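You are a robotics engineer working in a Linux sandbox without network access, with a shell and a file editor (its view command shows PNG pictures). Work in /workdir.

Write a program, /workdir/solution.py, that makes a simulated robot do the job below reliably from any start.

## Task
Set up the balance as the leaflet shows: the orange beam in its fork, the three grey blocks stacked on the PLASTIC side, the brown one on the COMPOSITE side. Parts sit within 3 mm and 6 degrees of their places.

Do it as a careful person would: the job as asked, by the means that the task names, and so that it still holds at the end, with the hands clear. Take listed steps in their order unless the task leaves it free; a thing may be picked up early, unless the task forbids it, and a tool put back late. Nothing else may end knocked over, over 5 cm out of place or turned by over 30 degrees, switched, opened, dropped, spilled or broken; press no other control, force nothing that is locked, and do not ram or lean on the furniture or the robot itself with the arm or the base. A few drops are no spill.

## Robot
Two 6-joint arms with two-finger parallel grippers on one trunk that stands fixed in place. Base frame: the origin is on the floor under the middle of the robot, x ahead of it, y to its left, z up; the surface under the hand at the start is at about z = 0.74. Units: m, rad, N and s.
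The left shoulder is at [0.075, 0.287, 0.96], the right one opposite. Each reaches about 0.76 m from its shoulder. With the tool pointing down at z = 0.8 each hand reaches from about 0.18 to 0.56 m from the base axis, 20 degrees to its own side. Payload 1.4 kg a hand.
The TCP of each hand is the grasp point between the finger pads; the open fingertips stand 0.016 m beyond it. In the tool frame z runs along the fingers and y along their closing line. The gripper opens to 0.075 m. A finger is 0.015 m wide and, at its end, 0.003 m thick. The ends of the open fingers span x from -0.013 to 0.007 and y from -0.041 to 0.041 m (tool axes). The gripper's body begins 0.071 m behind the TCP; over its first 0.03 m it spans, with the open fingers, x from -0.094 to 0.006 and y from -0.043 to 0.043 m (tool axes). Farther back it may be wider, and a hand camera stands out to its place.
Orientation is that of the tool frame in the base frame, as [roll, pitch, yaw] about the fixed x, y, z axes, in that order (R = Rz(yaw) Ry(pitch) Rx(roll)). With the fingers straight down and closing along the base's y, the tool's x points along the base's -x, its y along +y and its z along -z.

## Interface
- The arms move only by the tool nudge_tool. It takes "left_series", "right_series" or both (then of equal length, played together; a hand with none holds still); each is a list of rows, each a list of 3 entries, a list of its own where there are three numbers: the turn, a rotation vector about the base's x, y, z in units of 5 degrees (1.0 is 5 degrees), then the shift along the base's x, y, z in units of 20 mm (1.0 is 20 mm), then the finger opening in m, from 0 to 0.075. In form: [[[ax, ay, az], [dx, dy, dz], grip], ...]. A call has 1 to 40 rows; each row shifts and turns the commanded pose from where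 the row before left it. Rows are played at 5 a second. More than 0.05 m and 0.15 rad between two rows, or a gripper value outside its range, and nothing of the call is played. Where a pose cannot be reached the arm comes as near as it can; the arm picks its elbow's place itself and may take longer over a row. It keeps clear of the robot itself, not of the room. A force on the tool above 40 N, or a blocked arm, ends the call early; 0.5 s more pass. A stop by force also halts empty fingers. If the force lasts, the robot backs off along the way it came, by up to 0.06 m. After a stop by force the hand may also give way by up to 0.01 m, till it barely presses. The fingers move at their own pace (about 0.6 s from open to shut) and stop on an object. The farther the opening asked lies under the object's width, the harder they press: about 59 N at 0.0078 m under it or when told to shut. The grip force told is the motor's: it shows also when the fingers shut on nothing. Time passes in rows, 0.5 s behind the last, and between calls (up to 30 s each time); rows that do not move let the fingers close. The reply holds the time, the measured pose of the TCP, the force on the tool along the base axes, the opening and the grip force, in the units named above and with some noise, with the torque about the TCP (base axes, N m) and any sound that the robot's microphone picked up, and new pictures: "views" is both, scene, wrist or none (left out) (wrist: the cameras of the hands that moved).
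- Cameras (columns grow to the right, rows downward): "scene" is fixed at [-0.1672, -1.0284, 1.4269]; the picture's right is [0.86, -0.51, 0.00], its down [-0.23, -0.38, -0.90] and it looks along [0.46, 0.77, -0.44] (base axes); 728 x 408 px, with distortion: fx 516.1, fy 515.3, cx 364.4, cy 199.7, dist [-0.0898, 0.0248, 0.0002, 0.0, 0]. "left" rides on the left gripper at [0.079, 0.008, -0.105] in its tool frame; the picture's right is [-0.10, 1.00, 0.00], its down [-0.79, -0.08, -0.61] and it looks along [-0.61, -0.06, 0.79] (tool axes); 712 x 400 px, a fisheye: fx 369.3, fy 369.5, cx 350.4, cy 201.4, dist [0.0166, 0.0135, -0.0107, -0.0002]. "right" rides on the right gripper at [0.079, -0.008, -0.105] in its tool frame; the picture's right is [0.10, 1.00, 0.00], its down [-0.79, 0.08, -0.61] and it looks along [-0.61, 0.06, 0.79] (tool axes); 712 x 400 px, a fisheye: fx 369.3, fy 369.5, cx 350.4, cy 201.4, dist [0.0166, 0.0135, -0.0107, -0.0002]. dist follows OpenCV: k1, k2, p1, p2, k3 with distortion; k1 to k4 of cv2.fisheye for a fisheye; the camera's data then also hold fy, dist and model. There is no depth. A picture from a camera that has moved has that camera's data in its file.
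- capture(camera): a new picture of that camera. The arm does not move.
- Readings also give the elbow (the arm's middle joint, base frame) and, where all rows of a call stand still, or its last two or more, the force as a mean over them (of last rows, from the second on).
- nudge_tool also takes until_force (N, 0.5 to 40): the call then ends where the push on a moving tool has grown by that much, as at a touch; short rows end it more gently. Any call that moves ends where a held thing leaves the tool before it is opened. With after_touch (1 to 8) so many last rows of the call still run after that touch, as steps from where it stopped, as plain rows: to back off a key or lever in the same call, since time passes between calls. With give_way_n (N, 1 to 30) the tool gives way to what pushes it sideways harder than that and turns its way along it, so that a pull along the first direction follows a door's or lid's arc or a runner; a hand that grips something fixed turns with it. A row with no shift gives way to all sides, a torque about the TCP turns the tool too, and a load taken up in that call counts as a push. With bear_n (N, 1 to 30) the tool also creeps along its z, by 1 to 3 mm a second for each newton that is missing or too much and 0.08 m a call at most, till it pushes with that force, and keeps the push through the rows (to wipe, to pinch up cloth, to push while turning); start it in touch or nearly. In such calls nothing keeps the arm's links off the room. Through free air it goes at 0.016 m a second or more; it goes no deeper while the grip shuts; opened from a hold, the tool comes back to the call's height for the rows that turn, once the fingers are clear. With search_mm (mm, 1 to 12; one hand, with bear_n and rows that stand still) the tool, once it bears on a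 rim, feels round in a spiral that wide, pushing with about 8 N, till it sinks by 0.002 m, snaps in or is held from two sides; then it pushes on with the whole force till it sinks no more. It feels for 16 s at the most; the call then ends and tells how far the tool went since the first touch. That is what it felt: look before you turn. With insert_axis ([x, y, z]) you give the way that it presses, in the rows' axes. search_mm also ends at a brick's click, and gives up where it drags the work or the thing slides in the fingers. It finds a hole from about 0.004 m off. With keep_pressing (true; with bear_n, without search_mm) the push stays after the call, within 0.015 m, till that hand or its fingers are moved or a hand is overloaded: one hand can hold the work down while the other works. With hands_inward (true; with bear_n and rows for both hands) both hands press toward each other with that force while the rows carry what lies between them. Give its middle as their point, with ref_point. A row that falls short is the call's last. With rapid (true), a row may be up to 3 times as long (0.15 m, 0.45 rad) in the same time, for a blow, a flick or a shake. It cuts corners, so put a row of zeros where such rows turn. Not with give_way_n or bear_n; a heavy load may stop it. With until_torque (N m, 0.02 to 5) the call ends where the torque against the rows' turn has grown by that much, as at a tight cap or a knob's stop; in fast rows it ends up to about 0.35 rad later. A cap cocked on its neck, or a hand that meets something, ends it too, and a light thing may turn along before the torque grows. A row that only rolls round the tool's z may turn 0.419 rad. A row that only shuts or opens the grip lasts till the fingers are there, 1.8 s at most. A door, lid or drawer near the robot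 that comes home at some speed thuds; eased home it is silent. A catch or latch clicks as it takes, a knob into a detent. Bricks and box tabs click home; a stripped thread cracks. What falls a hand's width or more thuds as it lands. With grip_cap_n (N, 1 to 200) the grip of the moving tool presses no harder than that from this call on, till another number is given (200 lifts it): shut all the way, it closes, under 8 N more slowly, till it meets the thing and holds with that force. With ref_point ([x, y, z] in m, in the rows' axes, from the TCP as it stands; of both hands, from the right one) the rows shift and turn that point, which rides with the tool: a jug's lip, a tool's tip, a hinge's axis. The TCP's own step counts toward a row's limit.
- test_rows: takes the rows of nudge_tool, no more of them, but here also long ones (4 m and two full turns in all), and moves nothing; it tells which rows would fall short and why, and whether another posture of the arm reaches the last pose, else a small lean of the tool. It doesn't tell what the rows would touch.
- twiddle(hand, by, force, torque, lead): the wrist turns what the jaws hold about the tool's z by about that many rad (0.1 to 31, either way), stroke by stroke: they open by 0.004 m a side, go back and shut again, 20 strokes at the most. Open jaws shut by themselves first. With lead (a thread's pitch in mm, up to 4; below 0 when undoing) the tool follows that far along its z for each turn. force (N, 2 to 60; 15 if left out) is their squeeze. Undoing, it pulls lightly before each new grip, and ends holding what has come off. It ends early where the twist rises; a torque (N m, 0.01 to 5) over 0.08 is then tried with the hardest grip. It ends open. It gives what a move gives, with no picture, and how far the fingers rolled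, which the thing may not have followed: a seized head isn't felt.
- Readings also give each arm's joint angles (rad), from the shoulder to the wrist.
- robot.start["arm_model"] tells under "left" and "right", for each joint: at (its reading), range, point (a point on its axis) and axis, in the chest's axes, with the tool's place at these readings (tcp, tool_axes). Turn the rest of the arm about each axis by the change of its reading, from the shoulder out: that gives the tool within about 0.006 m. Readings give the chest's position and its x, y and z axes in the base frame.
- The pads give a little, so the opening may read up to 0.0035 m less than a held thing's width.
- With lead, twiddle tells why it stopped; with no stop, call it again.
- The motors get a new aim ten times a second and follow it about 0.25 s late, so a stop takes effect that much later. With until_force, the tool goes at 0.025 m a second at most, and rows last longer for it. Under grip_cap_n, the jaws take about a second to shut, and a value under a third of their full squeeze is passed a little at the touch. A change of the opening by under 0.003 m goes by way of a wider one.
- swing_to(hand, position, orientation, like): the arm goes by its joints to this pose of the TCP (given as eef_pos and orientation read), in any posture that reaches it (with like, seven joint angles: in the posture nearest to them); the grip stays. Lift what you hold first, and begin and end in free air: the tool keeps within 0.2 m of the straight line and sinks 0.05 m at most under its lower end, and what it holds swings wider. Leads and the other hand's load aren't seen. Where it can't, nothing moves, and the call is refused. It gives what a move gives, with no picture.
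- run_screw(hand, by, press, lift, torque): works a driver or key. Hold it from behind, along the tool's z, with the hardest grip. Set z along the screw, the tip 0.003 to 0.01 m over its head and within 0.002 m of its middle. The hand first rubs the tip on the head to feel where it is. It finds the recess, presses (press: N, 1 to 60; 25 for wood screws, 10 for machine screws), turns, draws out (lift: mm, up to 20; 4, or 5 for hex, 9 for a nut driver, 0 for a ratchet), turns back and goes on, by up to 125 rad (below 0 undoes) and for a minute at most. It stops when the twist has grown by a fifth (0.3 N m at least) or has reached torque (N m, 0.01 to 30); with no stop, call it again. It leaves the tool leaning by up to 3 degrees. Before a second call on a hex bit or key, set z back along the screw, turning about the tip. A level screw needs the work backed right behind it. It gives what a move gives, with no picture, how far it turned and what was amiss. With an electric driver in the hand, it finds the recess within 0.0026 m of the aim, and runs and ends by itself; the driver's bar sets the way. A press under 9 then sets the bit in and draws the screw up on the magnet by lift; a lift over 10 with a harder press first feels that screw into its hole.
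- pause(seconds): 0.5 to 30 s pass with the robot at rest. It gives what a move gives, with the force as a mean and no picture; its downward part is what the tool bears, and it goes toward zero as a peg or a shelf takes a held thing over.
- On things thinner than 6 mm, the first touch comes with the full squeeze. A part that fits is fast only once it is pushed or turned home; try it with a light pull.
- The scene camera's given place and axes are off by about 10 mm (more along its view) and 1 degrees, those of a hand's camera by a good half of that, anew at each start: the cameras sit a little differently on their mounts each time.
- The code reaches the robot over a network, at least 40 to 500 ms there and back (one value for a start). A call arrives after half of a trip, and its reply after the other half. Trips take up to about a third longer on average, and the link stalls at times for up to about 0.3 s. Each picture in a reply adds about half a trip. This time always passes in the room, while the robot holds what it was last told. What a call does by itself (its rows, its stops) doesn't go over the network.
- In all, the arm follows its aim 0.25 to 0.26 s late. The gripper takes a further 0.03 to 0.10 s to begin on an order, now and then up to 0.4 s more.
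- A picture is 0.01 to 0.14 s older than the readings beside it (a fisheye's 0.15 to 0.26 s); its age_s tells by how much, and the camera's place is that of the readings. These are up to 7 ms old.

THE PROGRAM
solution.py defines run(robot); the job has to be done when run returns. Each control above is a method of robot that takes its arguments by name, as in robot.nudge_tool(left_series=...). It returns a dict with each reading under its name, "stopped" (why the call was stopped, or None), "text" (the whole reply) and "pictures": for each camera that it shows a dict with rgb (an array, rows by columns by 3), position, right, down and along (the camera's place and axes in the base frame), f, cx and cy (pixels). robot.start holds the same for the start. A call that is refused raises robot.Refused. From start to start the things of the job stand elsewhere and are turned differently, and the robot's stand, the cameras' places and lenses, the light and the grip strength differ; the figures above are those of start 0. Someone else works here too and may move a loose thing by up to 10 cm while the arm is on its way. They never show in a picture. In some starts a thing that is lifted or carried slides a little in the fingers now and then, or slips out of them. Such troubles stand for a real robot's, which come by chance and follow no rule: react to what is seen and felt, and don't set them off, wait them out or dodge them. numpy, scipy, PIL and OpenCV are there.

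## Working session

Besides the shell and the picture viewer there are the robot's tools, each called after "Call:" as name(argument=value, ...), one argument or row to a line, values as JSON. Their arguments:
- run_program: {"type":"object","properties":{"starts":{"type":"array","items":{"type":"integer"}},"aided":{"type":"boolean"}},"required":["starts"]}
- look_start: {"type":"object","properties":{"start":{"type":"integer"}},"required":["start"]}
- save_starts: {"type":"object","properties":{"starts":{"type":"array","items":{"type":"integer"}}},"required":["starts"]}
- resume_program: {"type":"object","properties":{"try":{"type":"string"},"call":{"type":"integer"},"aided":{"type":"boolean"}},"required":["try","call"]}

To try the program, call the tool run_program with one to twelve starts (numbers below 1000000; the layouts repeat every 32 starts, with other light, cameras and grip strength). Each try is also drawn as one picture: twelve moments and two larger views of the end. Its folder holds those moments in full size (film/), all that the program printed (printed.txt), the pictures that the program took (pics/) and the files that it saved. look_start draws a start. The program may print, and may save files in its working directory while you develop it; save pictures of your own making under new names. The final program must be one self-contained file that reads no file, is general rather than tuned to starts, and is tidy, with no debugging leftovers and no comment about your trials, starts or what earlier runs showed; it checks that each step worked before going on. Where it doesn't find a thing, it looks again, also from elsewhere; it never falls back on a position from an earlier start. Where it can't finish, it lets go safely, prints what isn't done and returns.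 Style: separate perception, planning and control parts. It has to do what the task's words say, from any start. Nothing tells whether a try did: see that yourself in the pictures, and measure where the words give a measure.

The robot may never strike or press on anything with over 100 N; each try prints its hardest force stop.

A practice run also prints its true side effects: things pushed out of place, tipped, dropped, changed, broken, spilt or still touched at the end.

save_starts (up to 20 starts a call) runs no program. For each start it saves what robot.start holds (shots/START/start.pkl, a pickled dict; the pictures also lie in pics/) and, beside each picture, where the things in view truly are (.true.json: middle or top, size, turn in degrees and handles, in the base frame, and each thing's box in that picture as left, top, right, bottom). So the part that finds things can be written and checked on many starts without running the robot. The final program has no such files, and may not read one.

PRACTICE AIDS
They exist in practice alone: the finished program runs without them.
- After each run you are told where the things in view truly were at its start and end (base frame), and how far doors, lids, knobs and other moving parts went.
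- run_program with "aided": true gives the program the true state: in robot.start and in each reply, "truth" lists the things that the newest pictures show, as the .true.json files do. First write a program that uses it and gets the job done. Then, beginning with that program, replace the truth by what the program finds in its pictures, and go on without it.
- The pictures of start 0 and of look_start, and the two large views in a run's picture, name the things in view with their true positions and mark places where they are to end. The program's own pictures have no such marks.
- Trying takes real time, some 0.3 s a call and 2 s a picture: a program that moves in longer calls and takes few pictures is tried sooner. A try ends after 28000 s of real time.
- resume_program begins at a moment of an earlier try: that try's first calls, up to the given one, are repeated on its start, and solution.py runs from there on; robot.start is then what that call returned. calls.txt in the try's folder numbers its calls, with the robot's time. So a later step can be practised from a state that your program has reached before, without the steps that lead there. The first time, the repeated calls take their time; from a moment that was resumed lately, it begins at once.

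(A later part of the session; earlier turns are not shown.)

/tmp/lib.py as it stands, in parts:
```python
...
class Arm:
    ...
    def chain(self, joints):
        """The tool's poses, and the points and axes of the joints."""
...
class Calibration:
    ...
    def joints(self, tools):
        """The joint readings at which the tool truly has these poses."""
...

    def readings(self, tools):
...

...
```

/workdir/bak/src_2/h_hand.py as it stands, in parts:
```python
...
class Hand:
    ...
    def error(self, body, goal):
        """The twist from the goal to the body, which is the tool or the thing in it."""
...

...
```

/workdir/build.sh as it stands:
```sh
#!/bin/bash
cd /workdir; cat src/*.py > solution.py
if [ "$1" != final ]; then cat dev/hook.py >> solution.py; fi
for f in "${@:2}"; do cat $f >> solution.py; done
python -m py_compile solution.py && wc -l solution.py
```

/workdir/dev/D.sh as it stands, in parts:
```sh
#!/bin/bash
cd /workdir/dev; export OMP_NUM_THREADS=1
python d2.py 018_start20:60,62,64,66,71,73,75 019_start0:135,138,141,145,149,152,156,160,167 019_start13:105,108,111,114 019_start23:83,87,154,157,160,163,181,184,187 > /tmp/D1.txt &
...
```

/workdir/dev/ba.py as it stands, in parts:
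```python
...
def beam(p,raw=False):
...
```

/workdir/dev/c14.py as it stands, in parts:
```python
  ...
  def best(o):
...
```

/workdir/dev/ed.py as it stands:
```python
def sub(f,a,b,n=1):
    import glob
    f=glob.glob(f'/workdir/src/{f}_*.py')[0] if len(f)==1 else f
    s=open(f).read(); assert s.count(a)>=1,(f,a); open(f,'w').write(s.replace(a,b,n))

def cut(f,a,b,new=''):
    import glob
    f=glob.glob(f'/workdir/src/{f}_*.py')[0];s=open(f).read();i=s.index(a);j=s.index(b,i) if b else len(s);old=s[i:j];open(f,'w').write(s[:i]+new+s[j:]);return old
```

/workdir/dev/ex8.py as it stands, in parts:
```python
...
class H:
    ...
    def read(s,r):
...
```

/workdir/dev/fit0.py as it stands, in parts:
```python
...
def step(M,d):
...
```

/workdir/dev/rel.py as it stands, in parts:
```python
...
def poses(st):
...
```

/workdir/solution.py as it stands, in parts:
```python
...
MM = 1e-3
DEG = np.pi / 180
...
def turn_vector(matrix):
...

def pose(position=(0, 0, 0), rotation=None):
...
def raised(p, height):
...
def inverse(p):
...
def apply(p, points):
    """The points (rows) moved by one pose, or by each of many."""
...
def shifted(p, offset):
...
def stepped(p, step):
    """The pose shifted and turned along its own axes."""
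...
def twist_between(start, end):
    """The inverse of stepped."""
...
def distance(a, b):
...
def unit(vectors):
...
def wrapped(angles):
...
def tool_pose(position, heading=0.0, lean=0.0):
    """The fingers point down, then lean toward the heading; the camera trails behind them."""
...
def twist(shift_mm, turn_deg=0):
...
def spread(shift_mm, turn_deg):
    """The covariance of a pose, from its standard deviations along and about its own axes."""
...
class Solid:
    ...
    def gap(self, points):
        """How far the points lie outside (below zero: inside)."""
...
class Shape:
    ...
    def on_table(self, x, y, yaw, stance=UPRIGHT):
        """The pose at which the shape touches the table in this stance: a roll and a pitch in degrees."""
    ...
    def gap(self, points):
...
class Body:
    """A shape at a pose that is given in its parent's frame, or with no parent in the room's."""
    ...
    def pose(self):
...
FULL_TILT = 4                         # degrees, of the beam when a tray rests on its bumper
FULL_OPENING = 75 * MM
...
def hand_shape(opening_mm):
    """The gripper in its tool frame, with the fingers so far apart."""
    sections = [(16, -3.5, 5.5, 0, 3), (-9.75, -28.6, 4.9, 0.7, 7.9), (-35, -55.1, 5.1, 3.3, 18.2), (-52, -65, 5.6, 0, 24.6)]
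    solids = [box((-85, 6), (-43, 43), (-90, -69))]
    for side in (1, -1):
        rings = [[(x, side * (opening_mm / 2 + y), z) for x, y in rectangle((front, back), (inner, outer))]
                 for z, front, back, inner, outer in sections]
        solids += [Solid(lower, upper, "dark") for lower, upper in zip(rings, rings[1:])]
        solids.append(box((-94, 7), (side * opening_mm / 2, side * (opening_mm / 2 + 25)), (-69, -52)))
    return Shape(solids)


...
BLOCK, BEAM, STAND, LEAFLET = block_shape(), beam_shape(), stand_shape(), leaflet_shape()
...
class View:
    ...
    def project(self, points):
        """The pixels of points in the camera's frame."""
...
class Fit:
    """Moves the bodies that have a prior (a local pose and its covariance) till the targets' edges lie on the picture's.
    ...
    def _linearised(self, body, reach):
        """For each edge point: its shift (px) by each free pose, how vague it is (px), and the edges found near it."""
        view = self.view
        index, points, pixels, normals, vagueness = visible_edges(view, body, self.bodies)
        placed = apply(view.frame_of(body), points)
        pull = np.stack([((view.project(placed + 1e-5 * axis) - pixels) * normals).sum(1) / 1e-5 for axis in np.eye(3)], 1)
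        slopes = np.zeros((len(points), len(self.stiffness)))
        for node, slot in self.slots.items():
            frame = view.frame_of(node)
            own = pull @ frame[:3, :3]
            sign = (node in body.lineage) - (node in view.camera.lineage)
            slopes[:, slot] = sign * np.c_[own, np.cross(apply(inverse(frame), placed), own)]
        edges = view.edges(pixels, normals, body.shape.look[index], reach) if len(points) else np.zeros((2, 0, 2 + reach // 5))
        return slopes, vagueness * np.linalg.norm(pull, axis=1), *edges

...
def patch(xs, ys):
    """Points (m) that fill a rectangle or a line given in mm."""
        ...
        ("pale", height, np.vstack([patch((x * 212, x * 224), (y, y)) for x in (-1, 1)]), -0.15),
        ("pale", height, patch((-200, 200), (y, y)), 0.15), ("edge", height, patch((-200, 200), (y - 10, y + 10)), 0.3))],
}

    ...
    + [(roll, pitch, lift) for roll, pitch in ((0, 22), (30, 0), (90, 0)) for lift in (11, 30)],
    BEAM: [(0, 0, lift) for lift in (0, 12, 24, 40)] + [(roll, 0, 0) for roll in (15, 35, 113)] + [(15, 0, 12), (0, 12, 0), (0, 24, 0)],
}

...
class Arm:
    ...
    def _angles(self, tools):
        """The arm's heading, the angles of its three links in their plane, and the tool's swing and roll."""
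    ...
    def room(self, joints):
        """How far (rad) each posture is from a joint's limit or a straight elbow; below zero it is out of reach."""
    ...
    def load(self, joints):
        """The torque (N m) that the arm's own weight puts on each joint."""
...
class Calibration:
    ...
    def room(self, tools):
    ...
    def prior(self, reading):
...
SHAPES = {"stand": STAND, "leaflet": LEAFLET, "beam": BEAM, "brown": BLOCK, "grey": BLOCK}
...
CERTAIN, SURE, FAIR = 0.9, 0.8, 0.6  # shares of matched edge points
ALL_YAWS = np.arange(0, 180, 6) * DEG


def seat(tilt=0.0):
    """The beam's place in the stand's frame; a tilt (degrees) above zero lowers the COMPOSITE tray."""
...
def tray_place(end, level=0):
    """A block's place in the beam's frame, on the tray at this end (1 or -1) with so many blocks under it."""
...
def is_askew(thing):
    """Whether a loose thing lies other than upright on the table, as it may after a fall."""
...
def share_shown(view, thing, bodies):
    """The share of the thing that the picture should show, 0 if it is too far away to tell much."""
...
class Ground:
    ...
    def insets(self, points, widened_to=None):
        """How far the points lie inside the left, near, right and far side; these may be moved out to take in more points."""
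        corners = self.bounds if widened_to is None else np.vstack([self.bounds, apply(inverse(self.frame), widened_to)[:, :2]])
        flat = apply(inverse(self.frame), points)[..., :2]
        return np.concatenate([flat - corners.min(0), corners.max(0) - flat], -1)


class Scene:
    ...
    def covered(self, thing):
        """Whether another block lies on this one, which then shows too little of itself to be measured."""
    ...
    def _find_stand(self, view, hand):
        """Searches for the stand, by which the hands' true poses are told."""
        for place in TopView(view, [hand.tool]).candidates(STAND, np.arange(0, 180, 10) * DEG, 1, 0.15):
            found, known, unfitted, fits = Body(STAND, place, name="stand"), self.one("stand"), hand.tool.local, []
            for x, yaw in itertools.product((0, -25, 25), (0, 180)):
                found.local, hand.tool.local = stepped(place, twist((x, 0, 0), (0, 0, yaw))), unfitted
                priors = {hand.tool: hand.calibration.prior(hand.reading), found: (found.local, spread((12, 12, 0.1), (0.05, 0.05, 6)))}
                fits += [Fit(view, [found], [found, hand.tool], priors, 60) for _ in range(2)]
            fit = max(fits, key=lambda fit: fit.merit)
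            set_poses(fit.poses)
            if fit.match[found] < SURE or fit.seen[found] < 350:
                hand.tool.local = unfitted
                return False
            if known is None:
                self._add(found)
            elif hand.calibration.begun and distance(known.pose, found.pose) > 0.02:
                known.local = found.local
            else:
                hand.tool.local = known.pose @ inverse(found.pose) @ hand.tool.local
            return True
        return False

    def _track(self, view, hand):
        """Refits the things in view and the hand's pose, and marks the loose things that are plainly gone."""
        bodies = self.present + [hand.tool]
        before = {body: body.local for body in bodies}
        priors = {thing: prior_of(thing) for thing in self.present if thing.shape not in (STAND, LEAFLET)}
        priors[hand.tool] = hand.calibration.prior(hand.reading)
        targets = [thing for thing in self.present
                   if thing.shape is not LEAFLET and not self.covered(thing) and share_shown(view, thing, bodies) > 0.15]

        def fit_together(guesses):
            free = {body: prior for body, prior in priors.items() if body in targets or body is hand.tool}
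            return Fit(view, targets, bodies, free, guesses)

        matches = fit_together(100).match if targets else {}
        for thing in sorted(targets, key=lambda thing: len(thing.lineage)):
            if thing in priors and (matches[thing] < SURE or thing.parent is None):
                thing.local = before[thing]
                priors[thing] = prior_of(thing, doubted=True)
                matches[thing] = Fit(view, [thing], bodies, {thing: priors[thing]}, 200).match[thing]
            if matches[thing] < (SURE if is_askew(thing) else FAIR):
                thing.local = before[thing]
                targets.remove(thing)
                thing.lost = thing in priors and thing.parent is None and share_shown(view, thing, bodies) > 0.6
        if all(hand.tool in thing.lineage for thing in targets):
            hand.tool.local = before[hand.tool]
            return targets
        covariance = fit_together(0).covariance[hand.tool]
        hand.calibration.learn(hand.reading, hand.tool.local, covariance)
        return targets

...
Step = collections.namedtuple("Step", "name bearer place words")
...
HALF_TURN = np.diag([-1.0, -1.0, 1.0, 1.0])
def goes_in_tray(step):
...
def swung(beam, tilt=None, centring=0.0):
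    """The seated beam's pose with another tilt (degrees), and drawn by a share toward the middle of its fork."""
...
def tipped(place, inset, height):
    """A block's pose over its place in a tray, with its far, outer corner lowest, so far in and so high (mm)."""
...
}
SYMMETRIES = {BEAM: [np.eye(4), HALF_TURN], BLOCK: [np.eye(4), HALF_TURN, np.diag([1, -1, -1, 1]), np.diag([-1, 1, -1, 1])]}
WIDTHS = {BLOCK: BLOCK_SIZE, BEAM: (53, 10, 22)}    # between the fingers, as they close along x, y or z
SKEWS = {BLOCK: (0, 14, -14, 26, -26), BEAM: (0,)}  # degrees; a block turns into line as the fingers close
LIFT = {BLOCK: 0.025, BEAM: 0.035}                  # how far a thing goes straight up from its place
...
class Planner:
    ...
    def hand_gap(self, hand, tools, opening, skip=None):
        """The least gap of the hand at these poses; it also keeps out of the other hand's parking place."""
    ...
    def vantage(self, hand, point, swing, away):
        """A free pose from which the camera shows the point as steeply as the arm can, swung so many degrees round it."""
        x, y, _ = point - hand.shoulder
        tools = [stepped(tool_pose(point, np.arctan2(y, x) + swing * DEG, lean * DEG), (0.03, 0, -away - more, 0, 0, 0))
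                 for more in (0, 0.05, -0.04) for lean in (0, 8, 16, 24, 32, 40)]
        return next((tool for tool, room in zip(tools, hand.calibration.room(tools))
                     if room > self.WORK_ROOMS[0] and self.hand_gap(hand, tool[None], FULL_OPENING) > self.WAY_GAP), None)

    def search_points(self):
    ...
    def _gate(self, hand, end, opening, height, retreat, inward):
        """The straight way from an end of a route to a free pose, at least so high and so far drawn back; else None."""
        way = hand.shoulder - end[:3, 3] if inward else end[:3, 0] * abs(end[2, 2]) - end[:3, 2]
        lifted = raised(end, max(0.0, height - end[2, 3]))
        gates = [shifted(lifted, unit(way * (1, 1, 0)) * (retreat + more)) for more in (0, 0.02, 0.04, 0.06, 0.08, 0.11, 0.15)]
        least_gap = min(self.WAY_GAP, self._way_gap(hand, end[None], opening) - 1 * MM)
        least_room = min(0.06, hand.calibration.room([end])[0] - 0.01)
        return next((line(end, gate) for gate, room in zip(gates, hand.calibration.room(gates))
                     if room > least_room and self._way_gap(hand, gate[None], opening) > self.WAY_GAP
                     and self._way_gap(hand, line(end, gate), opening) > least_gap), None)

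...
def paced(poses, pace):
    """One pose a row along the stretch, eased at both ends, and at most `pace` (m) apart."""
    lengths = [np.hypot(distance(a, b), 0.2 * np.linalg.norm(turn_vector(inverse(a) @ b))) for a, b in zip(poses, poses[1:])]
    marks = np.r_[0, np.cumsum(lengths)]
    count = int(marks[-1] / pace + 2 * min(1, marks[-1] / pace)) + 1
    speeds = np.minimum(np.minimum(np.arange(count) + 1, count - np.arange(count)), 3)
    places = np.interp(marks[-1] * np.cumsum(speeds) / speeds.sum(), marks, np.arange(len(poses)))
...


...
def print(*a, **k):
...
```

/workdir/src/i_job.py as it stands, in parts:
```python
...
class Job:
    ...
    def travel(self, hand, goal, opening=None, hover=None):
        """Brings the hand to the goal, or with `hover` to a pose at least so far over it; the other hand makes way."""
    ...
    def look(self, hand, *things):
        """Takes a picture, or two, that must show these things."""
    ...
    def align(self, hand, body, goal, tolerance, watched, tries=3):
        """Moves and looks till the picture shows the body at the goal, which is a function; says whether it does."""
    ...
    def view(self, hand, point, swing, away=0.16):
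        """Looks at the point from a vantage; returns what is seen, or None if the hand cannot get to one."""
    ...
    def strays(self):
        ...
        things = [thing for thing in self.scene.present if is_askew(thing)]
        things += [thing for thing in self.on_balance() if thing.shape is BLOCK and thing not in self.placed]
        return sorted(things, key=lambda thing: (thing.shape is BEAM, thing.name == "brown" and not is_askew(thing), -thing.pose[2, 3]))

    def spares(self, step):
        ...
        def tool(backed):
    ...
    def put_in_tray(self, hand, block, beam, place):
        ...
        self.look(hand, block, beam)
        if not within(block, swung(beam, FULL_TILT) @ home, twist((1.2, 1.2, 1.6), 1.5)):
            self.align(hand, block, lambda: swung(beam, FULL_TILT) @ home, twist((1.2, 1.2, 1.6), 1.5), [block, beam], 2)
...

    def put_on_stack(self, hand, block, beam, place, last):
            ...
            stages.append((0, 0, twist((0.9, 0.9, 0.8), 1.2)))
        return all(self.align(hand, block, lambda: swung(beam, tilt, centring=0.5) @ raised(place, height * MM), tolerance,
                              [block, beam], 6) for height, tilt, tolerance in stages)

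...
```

```bash
cd /workdir; cat > /tmp/wrap.py <<'E'
import glob
R = {
('a',1): '"""Sets up the balance: the beam in its fork, the brown block on the COMPOSITE tray, three grey ones on the other."""',
('b',51): '''    sections = [(16, -3.5, 5.5, 0, 3), (-9.75, -28.6, 4.9, 0.7, 7.9),
                (-35, -55.1, 5.1, 3.3, 18.2), (-52, -65, 5.6, 0, 24.6)]''',
('c',47): '        """Offsets (px) along each outward normal, how much the picture there is like such an edge, and its contrast."""',
('c',66): '''        bend = np.minimum(before - 2 * top + after, -1e-6)
        found = offsets[best + 1] + 0.25 * np.clip((before - after) / bend, -1, 1)''',
('c',82): '''    """The body's edge points that the picture should show: their numbers, places, pixels, outward directions, and how''',
('c',110): '''    """Moves the bodies that have a prior (a local pose and its covariance) till the targets' edges match the picture's.''',
('c',133): '''        pull = np.stack([((view.project(placed + 1e-5 * axis) - pixels) * normals).sum(1) / 1e-5
                         for axis in np.eye(3)], 1)''',
('c',140): '''        no_edges = np.zeros((2, 0, 2 + reach // 5))
        edges = view.edges(pixels, normals, body.shape.look[index], reach) if len(points) else no_edges''',
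('c',159): '''        strains = np.einsum("ki,ij,kj->k", steps + strayed, self.stiffness, steps + strayed)
        merits = np.sqrt(near.max(2)).sum(1) - strains''',
('d',31): '''        ("pale", height, patch((-200, 200), (y, y)), 0.15),
        ("edge", height, patch((-200, 200), (y - 10, y + 10)), 0.3))],''',
('d',39): '''    BEAM: [(0, 0, lift) for lift in (0, 12, 24, 40)] + [(roll, 0, 0) for roll in (15, 35, 113)]
    + [(15, 0, 12), (0, 12, 0), (0, 24, 0)],''',
('d',117): '''        """For each stance of the shape, the pose over the area (a mask of cells) at which its upper side fits best."""''',
('d',160): '''    is_brown = 0.08 < (red - green) / (red + green) < 0.22 and 0.72 < (red - green) / (green - blue + 1) < 2
    return "brown" if is_brown else None''',
('e',60): '''        changes = wrapped(self._angles(np.asarray(tools)) - self.rest_angles)
        return self.rest + changes @ np.linalg.inv(self.angles_per_joint)''',
('f',89): '''        """How far the points lie inside the left, near, right and far side; these may be moved out to more points."""''',
('f',90): '''        corners = self.bounds
        if widened_to is not None:
            corners = np.vstack([corners, apply(inverse(self.frame), widened_to)[:, :2]])''',
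('f',96): '''    """The things found so far. Each one's parent is what bears it: the stand, the beam, a hand, or None (the table)."""''',
('f',142): '''        """Takes a picture with this hand's camera; returns the things that it confirms. A survey looks for more."""''',
('f',148): '''        if (stand not in seen and share_shown(view, stand, self.present + [hand.tool]) > 0.6
                and self._find_stand(view, hand)):''',
('f',172): '''                priors = {hand.tool: hand.calibration.prior(hand.reading),
                          found: (found.local, spread((12, 12, 0.1), (0.05, 0.05, 6)))}''',
('f',195): '''                   if thing.shape is not LEAFLET and not self.covered(thing)
                   and share_shown(view, thing, bodies) > 0.15]''',
('f',237): '''        for name, yaws, count in (("leaflet", LEAFLET_YAWS, 6), ("beam", ALL_YAWS, 2), ("grey", ALL_YAWS, 10)):''',
('f',253): '''            near = np.linalg.norm(cells - view.camera.pose[:3, 3], axis=2) < 0.45
            area = near & (self.ground.insets(cells).min(2) > 0.01)''',
('f',257): '''                    priors = {thing: (thing.local, spread(7, tilt))}
                    fit = Fit(view, [thing], self.present + [hand.tool, thing], priors, 80)''',
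('g',10): '''STEPS += [Step("grey", "beam", tray_place(-1, k), f"grey block {k + 1} on the PLASTIC tray") for k in range(3)]''',
('g',20): '''    twists = [twist_between(step.place, thing.local @ half) for half in (np.eye(4), HALF_TURN)]
    return min(twists, key=lambda error: abs(error[5]))''',
('g',35): '''    from_stand = distance(thing.parent.local @ thing.local, seat(tilt) @ step.place)
    return max(np.linalg.norm(error[:3]), from_stand) < 2.2 * MM''',
('g',50): '''    tipping = twist((-inset, -inset * outward, height), (-FULL_TILT * outward, 4.5, 0))
    return stepped(place @ corner, tipping) @ inverse(corner)''',
('g',71): '''    """Closes along the thing's z, with the grasp point at this x and y (mm) and the camera toward its middle."""''',
('g',95): '''SYMMETRIES = {BEAM: [np.eye(4), HALF_TURN],
              BLOCK: [np.eye(4), HALF_TURN, np.diag([1, -1, -1, 1]), np.diag([-1, 1, -1, 1])]}''',
('g',113): '''        tilt = turn_vector(inverse(tool_pose((0, 0, 0), heading)) @ tool)
        return np.r_[np.hypot(x, y), bearing, z, wrapped(heading - bearing), tilt]''',
('g',116): '''        position = centre + (radius * np.cos(bearing), radius * np.sin(bearing), z)
        return stepped(tool_pose(position, bearing + heading), (0, 0, 0, *tilt))''',
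('g',177): '''        """The joints' room at the step's place, and that place in its bearer's frame, the better way round."""''',
('g',181): '''            ways_in = []
            if goes_in_tray(step):
                ways_in = [bearer.pose @ tipped(place, 2, 11), swung(bearer, FULL_TILT) @ tipped(place, 0, 0)]''',
('g',185): '''        options = [(room(place), place) for place in (step.place, step.place @ HALF_TURN)]
        return max(options, key=lambda option: option[0])''',
('g',194): '''        """Ranks the ways to do the step: those that have failed twice come last, after those that stretch the arm."""''',
('g',201): '''        goal = Body(SHAPES[step.name], step.place, bearer)
        bodies = [bearer, goal] if step.bearer == "beam" else [goal]''',
('g',208): '''        turns = [thing.shape.on_table(0, 0, yaw, stance) for yaw in np.arange(0, 360, 10) * DEG]
        spots = np.tile(turns, (len(grid), 1, 1, 1))''',
('g',237): '''        """The ways to take the thing from where it is, best first. Only as a last resort may it swing into another."""''',
('g',248): '''        """A way to take one of the things straight to the step's place (if there is a step), or else to the table."""''',
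('g',259): '''        """A free pose from which the camera shows the point as steeply as can be, swung so many degrees round it."""''',
('g',264): '''                     if room > self.WORK_ROOMS[0]
                     and self.hand_gap(hand, tool[None], FULL_OPENING) > self.WAY_GAP), None)''',
('g',272): '''        return lost + sorted(points, key=lambda point: min((np.linalg.norm(point - at) for at in lost), default=0))''',
('g',279): '''            hand_gap = self.hand_gap(hand, tool[None], hand.width, load)
            if min(hand_gap, self.gap(load.shape, (tool @ load.local)[None], load)) < 3 * MM:''',
('g',303): '''        gates = [shifted(lifted, unit(way * (1, 1, 0)) * (retreat + more))
                 for more in (0, 0.02, 0.04, 0.06, 0.08, 0.11, 0.15)]''',
('g',311): '''        """Three stretches of poses (out, across, in) on a low, free way to the goal, `hover` over it; else None."""''',
('g',315): '''        rises, retreats, either = (0, 0.015, 0.03, 0.05, 0.08, 0.12, 0.17, 0.22), (0, 0.04, 0.1, 0.18), (False, True)
        ways = itertools.product(rises, retreats, either, either)''',
('h',18): '''    lengths = [np.hypot(distance(a, b), 0.2 * np.linalg.norm(turn_vector(inverse(a) @ b)))
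               for a, b in zip(poses, poses[1:])]''',
('h',95): '''        rotation = Rotation.from_euler("xyz", reply[self.side + "_orientation"])
        return pose(reply[self.side + "_eef_pos"], rotation.as_matrix())''',
('i',78): '''        """Has both hands look over the table from high up, till each has seen the stand and the leaflet is found."""''',
('i',130): '''        """The things that lie askew, and the blocks on the balance that are not in their places; uppermost first."""''',
('i',133): '''        return sorted(things, key=lambda thing: (
            thing.shape is BEAM, thing.name == "brown" and not is_askew(thing), -thing.pose[2, 3]))''',
('i',204): '''        goal = bearer.pose @ place if bearer else place
        self.travel(hand, raised(goal @ grasp.tool, LIFT[thing.shape]), hover=0.015)''',
('i',223): '''        """Dips the block's far, outer corner into the tray, slides it home and levels it. The tray sinks with it."""''',
('i',225): '''        closely, nearly = twist((1.3, 1.3, 2), (1.2, 1.2, 0.8)), twist((1.2, 1.2, 1.6), 1.5)
        if not self.align(hand, block, lambda: beam.pose @ over_rim, closely, [block, beam], 5):''',
('i',233): '''            self.align(hand, block, lambda: swung(beam, FULL_TILT) @ home, nearly, [block, beam], 2)''',
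('i',248): '''        """Brings the block just over the one under it. The last one sinks with the stack till the beam is level."""''',
('i',252): '''        return all(self.align(hand, block, lambda: swung(beam, tilt, centring=0.5) @ raised(place, height * MM),''',
('i',267): '''        """Lets go of what the hand holds without the camera's help: over free table if it can, and as low as can be."""''',
}
for f in sorted(glob.glob('src/*.py')):
    k=f[4]; L=open(f).read().split('\n')
    for (kk,n),t in R.items():
        if kk==k: assert len(L[n-1])>120,(k,n); L[n-1]=t
    open(f,'w').write('\n'.join(L))
import sys; sys.path.insert(0,'/workdir/dev')
from ed import *
sub('i','''                              [block, beam], 6) for height''','''                              tolerance, [block, beam], 6) for height''')
sub('i','''swung(beam, FULL_TILT) @ home, twist((1.2, 1.2, 1.6), 1.5)):''','''swung(beam, FULL_TILT) @ home, nearly):''')
sub('f','''ALL_YAWS = np.arange(0, 180, 6) * DEG
''','''ALL_YAWS = np.arange(0, 180, 6) * DEG
LEAFLET_YAWS = np.arange(-110, -69, 4) * DEG  # it faces the robot
''')
E
python /tmp/wrap.py; awk 'length>120{print FILENAME":"FNR":"$0}' src/*.py; ./build.sh final
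python - <<'E'
import ast,re,collections
src=open('/workdir/solution.py').read(); t=ast.parse(src)
names=set()
for n in ast.walk(t):
    if isinstance(n,(ast.FunctionDef,ast.ClassDef)): names.add(n.name)
    if isinstance(n,ast.Name) and isinstance(n.ctx,ast.Store): names.add(n.id)
    if isinstance(n,ast.Attribute) and isinstance(n.ctx,ast.Store): names.add(n.attr)
    if isinstance(n,ast.arg): names.add(n.arg)
used=collections.Counter()
for n in ast.walk(t):
    if isinstance(n,ast.Name) and isinstance(n.ctx,ast.Load): used[n.id]+=1
    if isinstance(n,ast.Attribute) and isinstance(n.ctx,ast.Load): used[n.attr]+=1
print([n for n in names if not used[n]])
E
grep -rn "readings(\|\.joints(" src dev/*.py | head; diff bak/src_10/i_job.py src/i_job.py
```

```text
1894 solution.py
['run', '__init__', '_', 'readings']
src/h_hand.py:153:        joints = self.calibration.joints(tools)
src/e_arm.py:104:    def readings(self, tools):
src/e_arm.py:105:        return self.arm.chain(self.joints(tools))[0]
src/e_arm.py:108:        return self.arm.room(self.joints(tools))
dev/k1.py:5:    j=h.calibration.joints([T]);a=h.arm;return -(a.rest_angles+(j-a.rest)@a.angles_per_joint)[0,2],j[0]
78c78
<         """Has both hands look over the table from high up, till each has seen the stand and the leaflet's place is known."""
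---
>         """Has both hands look over the table from high up, till each has seen the stand and the leaflet is found."""
130c130
<         """The things that lie askew, and the blocks on the balance that are not in their places; the uppermost first."""
---
>         """The things that lie askew, and the blocks on the balance that are not in their places; uppermost first."""
133c133,134
<         return sorted(things, key=lambda thing: (thing.shape is BEAM, thing.name == "brown" and not is_askew(thing), -thing.pose[2, 3]))
---
>         return sorted(things, key=lambda thing: (
>             thing.shape is BEAM, thing.name == "brown" and not is_askew(thing), -thing.pose[2, 3]))
204c205,206
<         self.travel(hand, raised((bearer.pose @ place if bearer else place) @ grasp.tool, LIFT[thing.shape]), hover=0.015)
---
>         goal = bearer.pose @ place if bearer else place
>         self.travel(hand, raised(goal @ grasp.tool, LIFT[thing.shape]), hover=0.015)
223c225
<         """Dips the block's far, outer corner into the tray, slides it home and levels it. The tray goes down with it."""
---
>         """Dips the block's far, outer corner into the tray, slides it home and levels it. The tray sinks with it."""
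225c227,228
<         if not self.align(hand, block, lambda: beam.pose @ over_rim, twist((1.3, 1.3, 2), (1.2, 1.2, 0.8)), [block, beam], 5):
---
>         closely, nearly = twist((1.3, 1.3, 2), (1.2, 1.2, 0.8)), twist((1.2, 1.2, 1.6), 1.5)
>         if not self.align(hand, block, lambda: beam.pose @ over_rim, closely, [block, beam], 5):
232,233c235,236
<         if not within(block, swung(beam, FULL_TILT) @ home, twist((1.2, 1.2, 1.6), 1.5)):
<             self.align(hand, block, lambda: swung(beam, FULL_TILT) @ home, twist((1.2, 1.2, 1.6), 1.5), [block, beam], 2)
---
>         if not within(block, swung(beam, FULL_TILT) @ home, nearly):
>             self.align(hand, block, lambda: swung(beam, FULL_TILT) @ home, nearly, [block, beam], 2)
248c251
<         """Brings the block just over the one under it. The last one then goes down with the stack till the beam is level."""
---
>         """Brings the block just over the one under it. The last one sinks with the stack till the beam is level."""
252,253c255,256
<         return all(self.align(hand, block, lambda: swung(beam, tilt, centring=0.5) @ raised(place, height * MM), tolerance,
<                               [block, beam], 6) for height, tilt, tolerance in stages)
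---
>         return all(self.align(hand, block, lambda: swung(beam, tilt, centring=0.5) @ raised(place, height * MM),
>                               tolerance, [block, beam], 6) for height, tilt, tolerance in stages)
267c270
<         """Lets go of what the hand holds without the camera's help: over free table if it gets there, and as low as can be."""
---
>         """Lets go of what the hand holds without the camera's help: over free table if it can, and as low as can be."""
```

```bash
cd /workdir; python - <<'E'
import sys; sys.path.insert(0,'/workdir/dev')
from ed import *
sub('e','''    def readings(self, tools):
        return self.arm.chain(self.joints(tools))[0]

''','')
E
./build.sh dev; rm -rf bak/src_10; cp -r src bak/src_10
```

```text
1980 solution.py
```

Call:
run_program(
  starts=[64,65,74,76,78,80,82,83,84,87,88,92],
  aided=true,
)

```text
start 64: the program ran to its end; ended at 453 s after 207 calls; force stops 0; side effects: none; picture: runs/022_start64/film.png
truly, at the start (base frame, m): orange beam middle [0.529, 0.431, 0.781], turned -164.0 degrees; plastic block middle [0.392, 0.015, 0.75], turned 25.0 degrees; plastic block middle [0.405, -0.225, 0.75], turned -157.0 degrees; plastic block middle [0.386, 0.178, 0.75], turned -74.0 degrees; composite block middle [0.431, -0.35, 0.75], turned 138.0 degrees; balance stand middle [0.527, 0.14, 0.796], turned -90.0 degrees; balance leaflet middle [0.646, -0.245, 0.873], turned -90.0 degrees
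truly, at the end (base frame, m): orange beam middle [0.527, 0.14, 0.807], turned 90.0 degrees; plastic block middle [0.528, 0.265, 0.801], turned 90.0 degrees; plastic block middle [0.529, 0.265, 0.821], turned -91.0 degrees; plastic block middle [0.528, 0.266, 0.781], turned -90.0 degrees; composite block middle [0.527, 0.015, 0.779], turned -91.0 degrees; vice jaw middle [0.132, -0.63, 0.95], slid to -0.0 (shut 0.0, open 0.08); vice screw bar middle [0.058, -0.63, 0.926], turned to -0.0 degrees (shut 0.0, open 200.0); balance stand middle [0.527, 0.14, 0.796], turned -90.0 degrees; balance leaflet middle [0.646, -0.245, 0.873], turned -90.0 degrees
truly, parts that move: vice jaw slides from 0 (shut) to 80 (open) mm: -0 at the start, -0 to -0 on the way, -0 at the end; vice screw bar turns from 0 (shut) to 200 (open) degrees: -0 at the start, -0 to -0 on the way, -0 at the end
Setback: the beam is no longer where it was.
calls 207 time 453.3 placed 5

start 65: the program ran to its end; ended at 517 s after 240 calls; force stops 0; side effects: none; picture: runs/022_start65/film.png
truly, at the start (base frame, m): orange beam middle [0.681, 0.388, 0.781], turned -50.0 degrees; plastic block middle [0.493, -0.167, 0.75], turned 158.0 degrees; plastic block middle [0.557, -0.442, 0.75], turned -75.0 degrees; plastic block middle [0.489, -0.059, 0.75], turned 70.0 degrees; composite block middle [0.497, -0.286, 0.75], turned -127.0 degrees; balance stand middle [0.627, 0.04, 0.796], turned -90.0 degrees; balance leaflet middle [0.736, -0.348, 0.873], turned -89.0 degrees
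truly, at the end (base frame, m): orange beam middle [0.627, 0.04, 0.807], turned -90.0 degrees; plastic block middle [0.628, 0.163, 0.8], turned -93.0 degrees; plastic block middle [0.627, 0.164, 0.82], turned -90.0 degrees; plastic block middle [0.627, 0.165, 0.78], turned 90.0 degrees; composite block middle [0.626, -0.085, 0.78], turned -90.0 degrees; vice jaw middle [0.232, -0.73, 0.95], slid to -0.0 (shut 0.0, open 0.08)
truly, parts that move: vice jaw slides from 0 (shut) to 80 (open) mm: -0 at the start, -0 to -0 on the way, -0 at the end; vice screw bar turns from 0 (shut) to 200 (open) degrees: -0 at the start, -0 to -0 on the way, -0 at the end
Setback: the grey would not go to its place.
calls 240 time 516.8 placed 5

start 74: the program ran to its end; ended at 471 s after 222 calls; force stops 0; side effects: none; picture: runs/022_start74/film.png
truly, at the start (base frame, m): orange beam middle [0.543, 0.471, 0.781], turned -67.0 degrees; plastic block middle [0.501, -0.166, 0.75], turned 126.0 degrees; plastic block middle [0.53, -0.275, 0.75], turned -131.0 degrees; plastic block middle [0.492, 0.134, 0.75], turned 80.0 degrees; composite block middle [0.499, 0.012, 0.75], turned -64.0 degrees; balance stand middle [0.627, 0.09, 0.796], turned -90.0 degrees
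truly, at the end (base frame, m): orange beam middle [0.627, 0.09, 0.807], turned -90.0 degrees; plastic block middle [0.626, 0.215, 0.8], turned 91.0 degrees; plastic block middle [0.627, 0.215, 0.82], turned -90.0 degrees; plastic block middle [0.626, 0.215, 0.78], turned 90.0 degrees; composite block middle [0.626, -0.035, 0.78], turned -89.0 degrees; vice jaw middle [0.232, -0.68, 0.95], slid to -0.0 (shut 0.0, open 0.08); vice screw bar middle [0.158, -0.68, 0.926], turned to -0.0 degrees (shut 0.0, open 200.0)
truly, parts that move: vice jaw slides from 0 (shut) to 80 (open) mm: -0 at the start, -0 to -0 on the way, -0 at the end; vice screw bar turns from 0 (shut) to 200 (open) degrees: -0 at the start, -0 to -0 on the way, -0 at the end
calls 222 time 470.8 placed 5

start 76: the program ran to its end; ended at 1611 s after 470 calls; force stops 0; side effects: balance plastic0 on the floor; picture: runs/022_start76/film.png
truly, at the start (base frame, m): orange beam middle [0.587, 0.474, 0.781], turned -124.0 degrees; plastic block middle [0.417, -0.063, 0.75], turned 61.0 degrees; plastic block middle [0.46, -0.289, 0.75], turned -163.0 degrees; plastic block middle [0.476, 0.171, 0.75], turned 10.0 degrees; composite block middle [0.536, -0.144, 0.75], turned 151.0 degrees; vice jaw middle [0.183, -0.63, 0.95], slid to -0.0 (shut 0.0, open 0.08)
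truly, at the end (base frame, m): orange beam middle [0.577, 0.142, 0.808], turned -90.0 degrees; plastic block middle [0.487, 0.159, 0.01], turned 66.0 degrees; plastic block middle [0.578, 0.267, 0.808], turned 90.0 degrees; plastic block middle [0.577, 0.269, 0.788], turned 90.0 degrees; composite block middle [0.576, 0.02, 0.772], turned 89.0 degrees; vice jaw middle [0.183, -0.63, 0.95], slid to -0.0 (shut 0.0, open 0.08); vice screw bar middle [0.108, -0.63, 0.926], turned to -0.0 degrees (shut 0.0, open 200.0); balance stand middle [0.577, 0.14, 0.796], turned -90.0 degrees
truly, parts that move: vice jaw slides from 0 (shut) to 80 (open) mm: -0 at the start, -0 to -0 on the way, -0 at the end; vice screw bar turns from 0 (shut) to 200 (open) degrees: -0 at the start, -0 to -0 on the way, -0 at the end
Setback: the brown is no longer where it was.
Setback: the left arm was stopped (stopped in row 11 (left hand): the held thing left the tool; the commanded pose is now the measured one).
Setback: the grey has been moved.
Setback: no hand can take the grey.
Setback: the grey is no longer where it was.
The grey is not to be found.
Not done: grey block 3 on the PLASTIC tray.
calls 470 time 1611.4 placed 4

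start 78: the program ran to its end; ended at 649 s after 291 calls; force stops 0; side effects: none; picture: runs/022_start78/film.png
truly, at the start (base frame, m): orange beam middle [0.496, 0.259, 0.781], turned -170.0 degrees; plastic block middle [0.389, -0.257, 0.75], turned 139.0 degrees; plastic block middle [0.486, -0.358, 0.75], turned 176.0 degrees; plastic block middle [0.391, -0.078, 0.75], turned 40.0 degrees; composite block middle [0.373, -0.392, 0.75], turned 176.0 degrees; balance stand middle [0.527, -0.01, 0.796], turned -90.0 degrees; balance leaflet middle [0.646, -0.395, 0.873], turned -90.0 degrees
truly, at the end (base frame, m): orange beam middle [0.527, -0.01, 0.807], turned 90.0 degrees; plastic block middle [0.529, 0.114, 0.799], turned 90.0 degrees; plastic block middle [0.527, 0.115, 0.819], turned 90.0 degrees; plastic block middle [0.526, 0.115, 0.779], turned 90.0 degrees; composite block middle [0.527, -0.135, 0.781], turned -90.0 degrees; balance leaflet middle [0.646, -0.395, 0.873], turned -90.0 degrees
truly, parts that move: vice jaw slides from 0 (shut) to 80 (open) mm: -0 at the start, -0 to -0 on the way, -0 at the end
Setback: the brown is no longer where it was.
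Setback: the left arm was stopped (stopped in row 8 (left hand): the held thing left the tool; the commanded pose is now the measured one).
Setback: the right arm was stopped (stopped in row 10 (right hand): the held thing left the tool; the commanded pose is now the measured one).
calls 291 time 649.3 placed 5

start 80: the program ran to its end; ended at 416 s after 188 calls; force stops 0; side effects: none; picture: runs/022_start80/film.png
truly, at the start (base frame, m): orange beam middle [0.6, 0.394, 0.781], turned 115.0 degrees; plastic block middle [0.4, -0.184, 0.75], turned -119.0 degrees; plastic block middle [0.379, -0.089, 0.75], turned 92.0 degrees; plastic block middle [0.395, 0.183, 0.75], turned -36.0 degrees; composite block middle [0.45, -0.396, 0.75], turned 101.0 degrees; balance stand middle [0.527, 0.04, 0.796], turned -90.0 degrees; balance leaflet middle [0.646, -0.345, 0.873], turned -90.0 degrees
truly, at the end (base frame, m): orange beam middle [0.527, 0.04, 0.807], turned 90.0 degrees; plastic block middle [0.528, 0.165, 0.82], turned -90.0 degrees; plastic block middle [0.527, 0.165, 0.8], turned 90.0 degrees; plastic block middle [0.527, 0.165, 0.78], turned -90.0 degrees; composite block middle [0.527, -0.085, 0.78], turned 90.0 degrees; vice jaw middle [0.132, -0.73, 0.95], slid to -0.0 (shut 0.0, open 0.08); balance leaflet middle [0.646, -0.345, 0.873], turned -90.0 degrees; vice screw bar middle [0.058, -0.73, 0.926], turned to -0.0 degrees (shut 0.0, open 200.0)
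truly, parts that move: vice jaw slides from 0 (shut) to 80 (open) mm: -0 at the start, -0 to -0 on the way, -0 at the end; vice screw bar turns from 0 (shut) to 200 (open) degrees: -0 at the start, -0 to -0 on the way, -0 at the end
Setback: the beam is no longer where it was.
calls 188 time 415.5 placed 5

start 82: the program ran to its end; ended at 636 s after 315 calls; force stops 0; side effects: none; picture: runs/022_start82/film.png
truly, at the start (base frame, m): orange beam middle [0.62, 0.44, 0.781], turned -132.0 degrees; plastic block middle [0.486, -0.039, 0.75], turned -65.0 degrees; plastic block middle [0.485, -0.351, 0.75], turned -179.0 degrees; plastic block middle [0.496, 0.1, 0.75], turned -114.0 degrees; composite block middle [0.514, -0.218, 0.75], turned -109.0 degrees; balance stand middle [0.627, 0.09, 0.796], turned -90.0 degrees
truly, at the end (base frame, m): orange beam middle [0.628, 0.09, 0.807], turned 90.0 degrees; plastic block middle [0.627, 0.215, 0.8], turned -90.0 degrees; plastic block middle [0.627, 0.214, 0.82], turned -90.0 degrees; plastic block middle [0.629, 0.214, 0.78], turned -90.0 degrees; composite block middle [0.627, -0.035, 0.78], turned -90.0 degrees; vice jaw middle [0.232, -0.68, 0.95], slid to -0.0 (shut 0.0, open 0.08); vice screw bar middle [0.158, -0.68, 0.926], turned to -0.0 degrees (shut 0.0, open 200.0)
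truly, parts that move: vice jaw slides from 0 (shut) to 80 (open) mm: -0 at the start, -0 to -0 on the way, -0 at the end; vice screw bar turns from 0 (shut) to 200 (open) degrees: -0 at the start, -0 to -0 on the way, -0 at the end
calls 315 time 635.8 placed 5

start 83: the program ran to its end; ended at 423 s after 203 calls; force stops 0; side effects: none; picture: runs/022_start83/film.png
truly, at the start (base frame, m): orange beam middle [0.61, 0.408, 0.781], turned 143.0 degrees; plastic block middle [0.49, -0.103, 0.75], turned 46.0 degrees; plastic block middle [0.549, -0.368, 0.75], turned 141.0 degrees; plastic block middle [0.511, 0.016, 0.75], turned -32.0 degrees; composite block middle [0.5, -0.246, 0.75], turned 57.0 degrees; balance stand middle [0.627, 0.04, 0.796], turned -90.0 degrees; balance leaflet middle [0.732, -0.35, 0.873], turned -90.0 degrees
truly, at the end (base frame, m): orange beam middle [0.627, 0.04, 0.807], turned 90.0 degrees; plastic block middle [0.627, 0.165, 0.8], turned 90.0 degrees; plastic block middle [0.628, 0.165, 0.82], turned 90.0 degrees; plastic block middle [0.628, 0.165, 0.78], turned 90.0 degrees; composite block middle [0.627, -0.086, 0.78], turned 90.0 degrees; vice jaw middle [0.232, -0.73, 0.95], slid to -0.0 (shut 0.0, open 0.08)
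truly, parts that move: vice jaw slides from 0 (shut) to 80 (open) mm: -0 at the start, -0 to -0 on the way, -0 at the end; vice screw bar turns from 0 (shut) to 200 (open) degrees: -0 at the start, -0 to -0 on the way, -0 at the end
calls 203 time 422.8 placed 5

start 84: the program ran to its end; ended at 983 s after 449 calls; force stops 0; side effects: none; picture: runs/022_start84/film.png
truly, at the start (base frame, m): orange beam middle [0.723, 0.278, 0.781], turned 89.0 degrees; plastic block middle [0.499, -0.352, 0.75], turned -81.0 degrees; plastic block middle [0.51, -0.549, 0.75], turned -96.0 degrees; plastic block middle [0.482, -0.107, 0.75], turned -131.0 degrees; composite block middle [0.555, -0.438, 0.75], turned 76.0 degrees; vice jaw middle [0.232, -0.83, 0.95], slid to -0.0 (shut 0.0, open 0.08); vice screw bar middle [0.157, -0.83, 0.926], turned to -0.0 degrees (shut 0.0, open 200.0); balance stand middle [0.627, -0.06, 0.796], turned -90.0 degrees
truly, at the end (base frame, m): orange beam middle [0.626, -0.06, 0.807], turned 90.0 degrees; plastic block middle [0.627, 0.065, 0.782], turned -90.0 degrees; plastic block middle [0.628, 0.064, 0.822], turned -91.0 degrees; plastic block middle [0.628, 0.064, 0.802], turned -91.0 degrees; composite block middle [0.626, -0.185, 0.778], turned 90.0 degrees
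truly, parts that move: vice jaw slides from 0 (shut) to 80 (open) mm: -0 at the start, -0 to -0 on the way, -0 at the end; vice screw bar turns from 0 (shut) to 200 (open) degrees: -0 at the start, -0 to -0 on the way, -0 at the end
Setback: the beam has been moved.
Setback: the grey would not go to its place.
Setback: the grey would not go to its place.
calls 449 time 982.5 placed 5

start 87: the program ran to its end; ended at 782 s after 407 calls; force stops 0; side effects: none; picture: runs/022_start87/film.png
truly, at the start (base frame, m): orange beam middle [0.683, 0.532, 0.781], turned -68.0 degrees; plastic block middle [0.493, 0.032, 0.75], turned -119.0 degrees; plastic block middle [0.485, -0.341, 0.75], turned 29.0 degrees; plastic block middle [0.49, 0.209, 0.75], turned 144.0 degrees; composite block middle [0.554, -0.219, 0.75], turned 113.0 degrees; vice jaw middle [0.232, -0.63, 0.95], slid to -0.0 (shut 0.0, open 0.08); vice screw bar middle [0.158, -0.63, 0.926], turned to -0.0 degrees (shut 0.0, open 200.0)
truly, at the end (base frame, m): orange beam middle [0.625, 0.14, 0.807], turned -90.0 degrees; plastic block middle [0.625, 0.264, 0.801], turned -90.0 degrees; plastic block middle [0.626, 0.266, 0.821], turned 90.0 degrees; plastic block middle [0.626, 0.265, 0.781], turned 90.0 degrees; composite block middle [0.626, 0.016, 0.779], turned 90.0 degrees; vice jaw middle [0.232, -0.63, 0.95], slid to -0.0 (shut 0.0, open 0.08); vice screw bar middle [0.158, -0.63, 0.926], turned to -0.0 degrees (shut 0.0, open 200.0)
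truly, parts that move: vice jaw slides from 0 (shut) to 80 (open) mm: -0 at the start, -0 to -0 on the way, -0 at the end; vice screw bar turns from 0 (shut) to 200 (open) degrees: -0 at the start, -0 to -0 on the way, -0 at the end
Setback: the beam would not go to its place.
Setback: the beam would not go to its place.
Setback: the beam would not go to its place.
calls 407 time 781.6 placed 5

start 88: the program ran to its end; ended at 551 s after 245 calls; force stops 0; side effects: none; picture: runs/022_start88/film.png
truly, at the start (base frame, m): orange beam middle [0.517, 0.421, 0.781], turned 122.0 degrees; plastic block middle [0.461, -0.151, 0.75], turned 34.0 degrees; plastic block middle [0.486, -0.46, 0.75], turned 102.0 degrees; plastic block middle [0.436, 0.04, 0.75], turned 133.0 degrees; composite block middle [0.415, -0.284, 0.75], turned -12.0 degrees; balance stand middle [0.577, 0.04, 0.796], turned -90.0 degrees; balance leaflet middle [0.696, -0.345, 0.873], turned -90.0 degrees
truly, at the end (base frame, m): orange beam middle [0.576, 0.04, 0.807], turned 90.0 degrees; plastic block middle [0.578, 0.165, 0.799], turned 90.0 degrees; plastic block middle [0.578, 0.165, 0.819], turned 90.0 degrees; plastic block middle [0.576, 0.164, 0.779], turned 90.0 degrees; composite block middle [0.576, -0.085, 0.781], turned -90.0 degrees; vice jaw middle [0.182, -0.73, 0.95], slid to -0.0 (shut 0.0, open 0.08); vice screw bar middle [0.108, -0.73, 0.926], turned to -0.0 degrees (shut 0.0, open 200.0); balance leaflet middle [0.696, -0.345, 0.873], turned -90.0 degrees
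truly, parts that move: vice jaw slides from 0 (shut) to 80 (open) mm: -0 at the start, -0 to -0 on the way, -0 at the end; vice screw bar turns from 0 (shut) to 200 (open) degrees: -0 at the start, -0 to -0 on the way, -0 at the end
Setback: the beam is no longer where it was.
calls 245 time 551.3 placed 5

start 92: the program ran to its end; ended at 418 s after 190 calls; force stops 0; side effects: none; picture: runs/022_start92/film.png
truly, at the start (base frame, m): orange beam middle [0.493, 0.301, 0.781], turned 15.0 degrees; plastic block middle [0.404, -0.154, 0.75], turned -113.0 degrees; plastic block middle [0.461, -0.521, 0.75], turned -130.0 degrees; plastic block middle [0.384, 0.046, 0.75], turned 4.0 degrees; composite block middle [0.466, -0.41, 0.75], turned -7.0 degrees; balance stand middle [0.527, -0.01, 0.796], turned -90.0 degrees; balance leaflet middle [0.646, -0.395, 0.873], turned -90.0 degrees
truly, at the end (base frame, m): orange beam middle [0.527, -0.01, 0.807], turned -90.0 degrees; plastic block middle [0.526, 0.115, 0.8], turned -90.0 degrees; plastic block middle [0.528, 0.116, 0.82], turned -89.0 degrees; plastic block middle [0.526, 0.114, 0.78], turned 90.0 degrees; composite block middle [0.526, -0.134, 0.78], turned 90.0 degrees; balance leaflet middle [0.646, -0.395, 0.873], turned -90.0 degrees; vice jaw middle [0.132, -0.78, 0.95], slid to -0.0 (shut 0.0, open 0.08)
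truly, parts that move: vice jaw slides from 0 (shut) to 80 (open) mm: -0 at the start, -0 to -0 on the way, -0 at the end
Setback: the right arm was stopped (stopped in row 8 (right hand): the held thing left the tool; the commanded pose is now the measured one).
calls 190 time 417.6 placed 5
```

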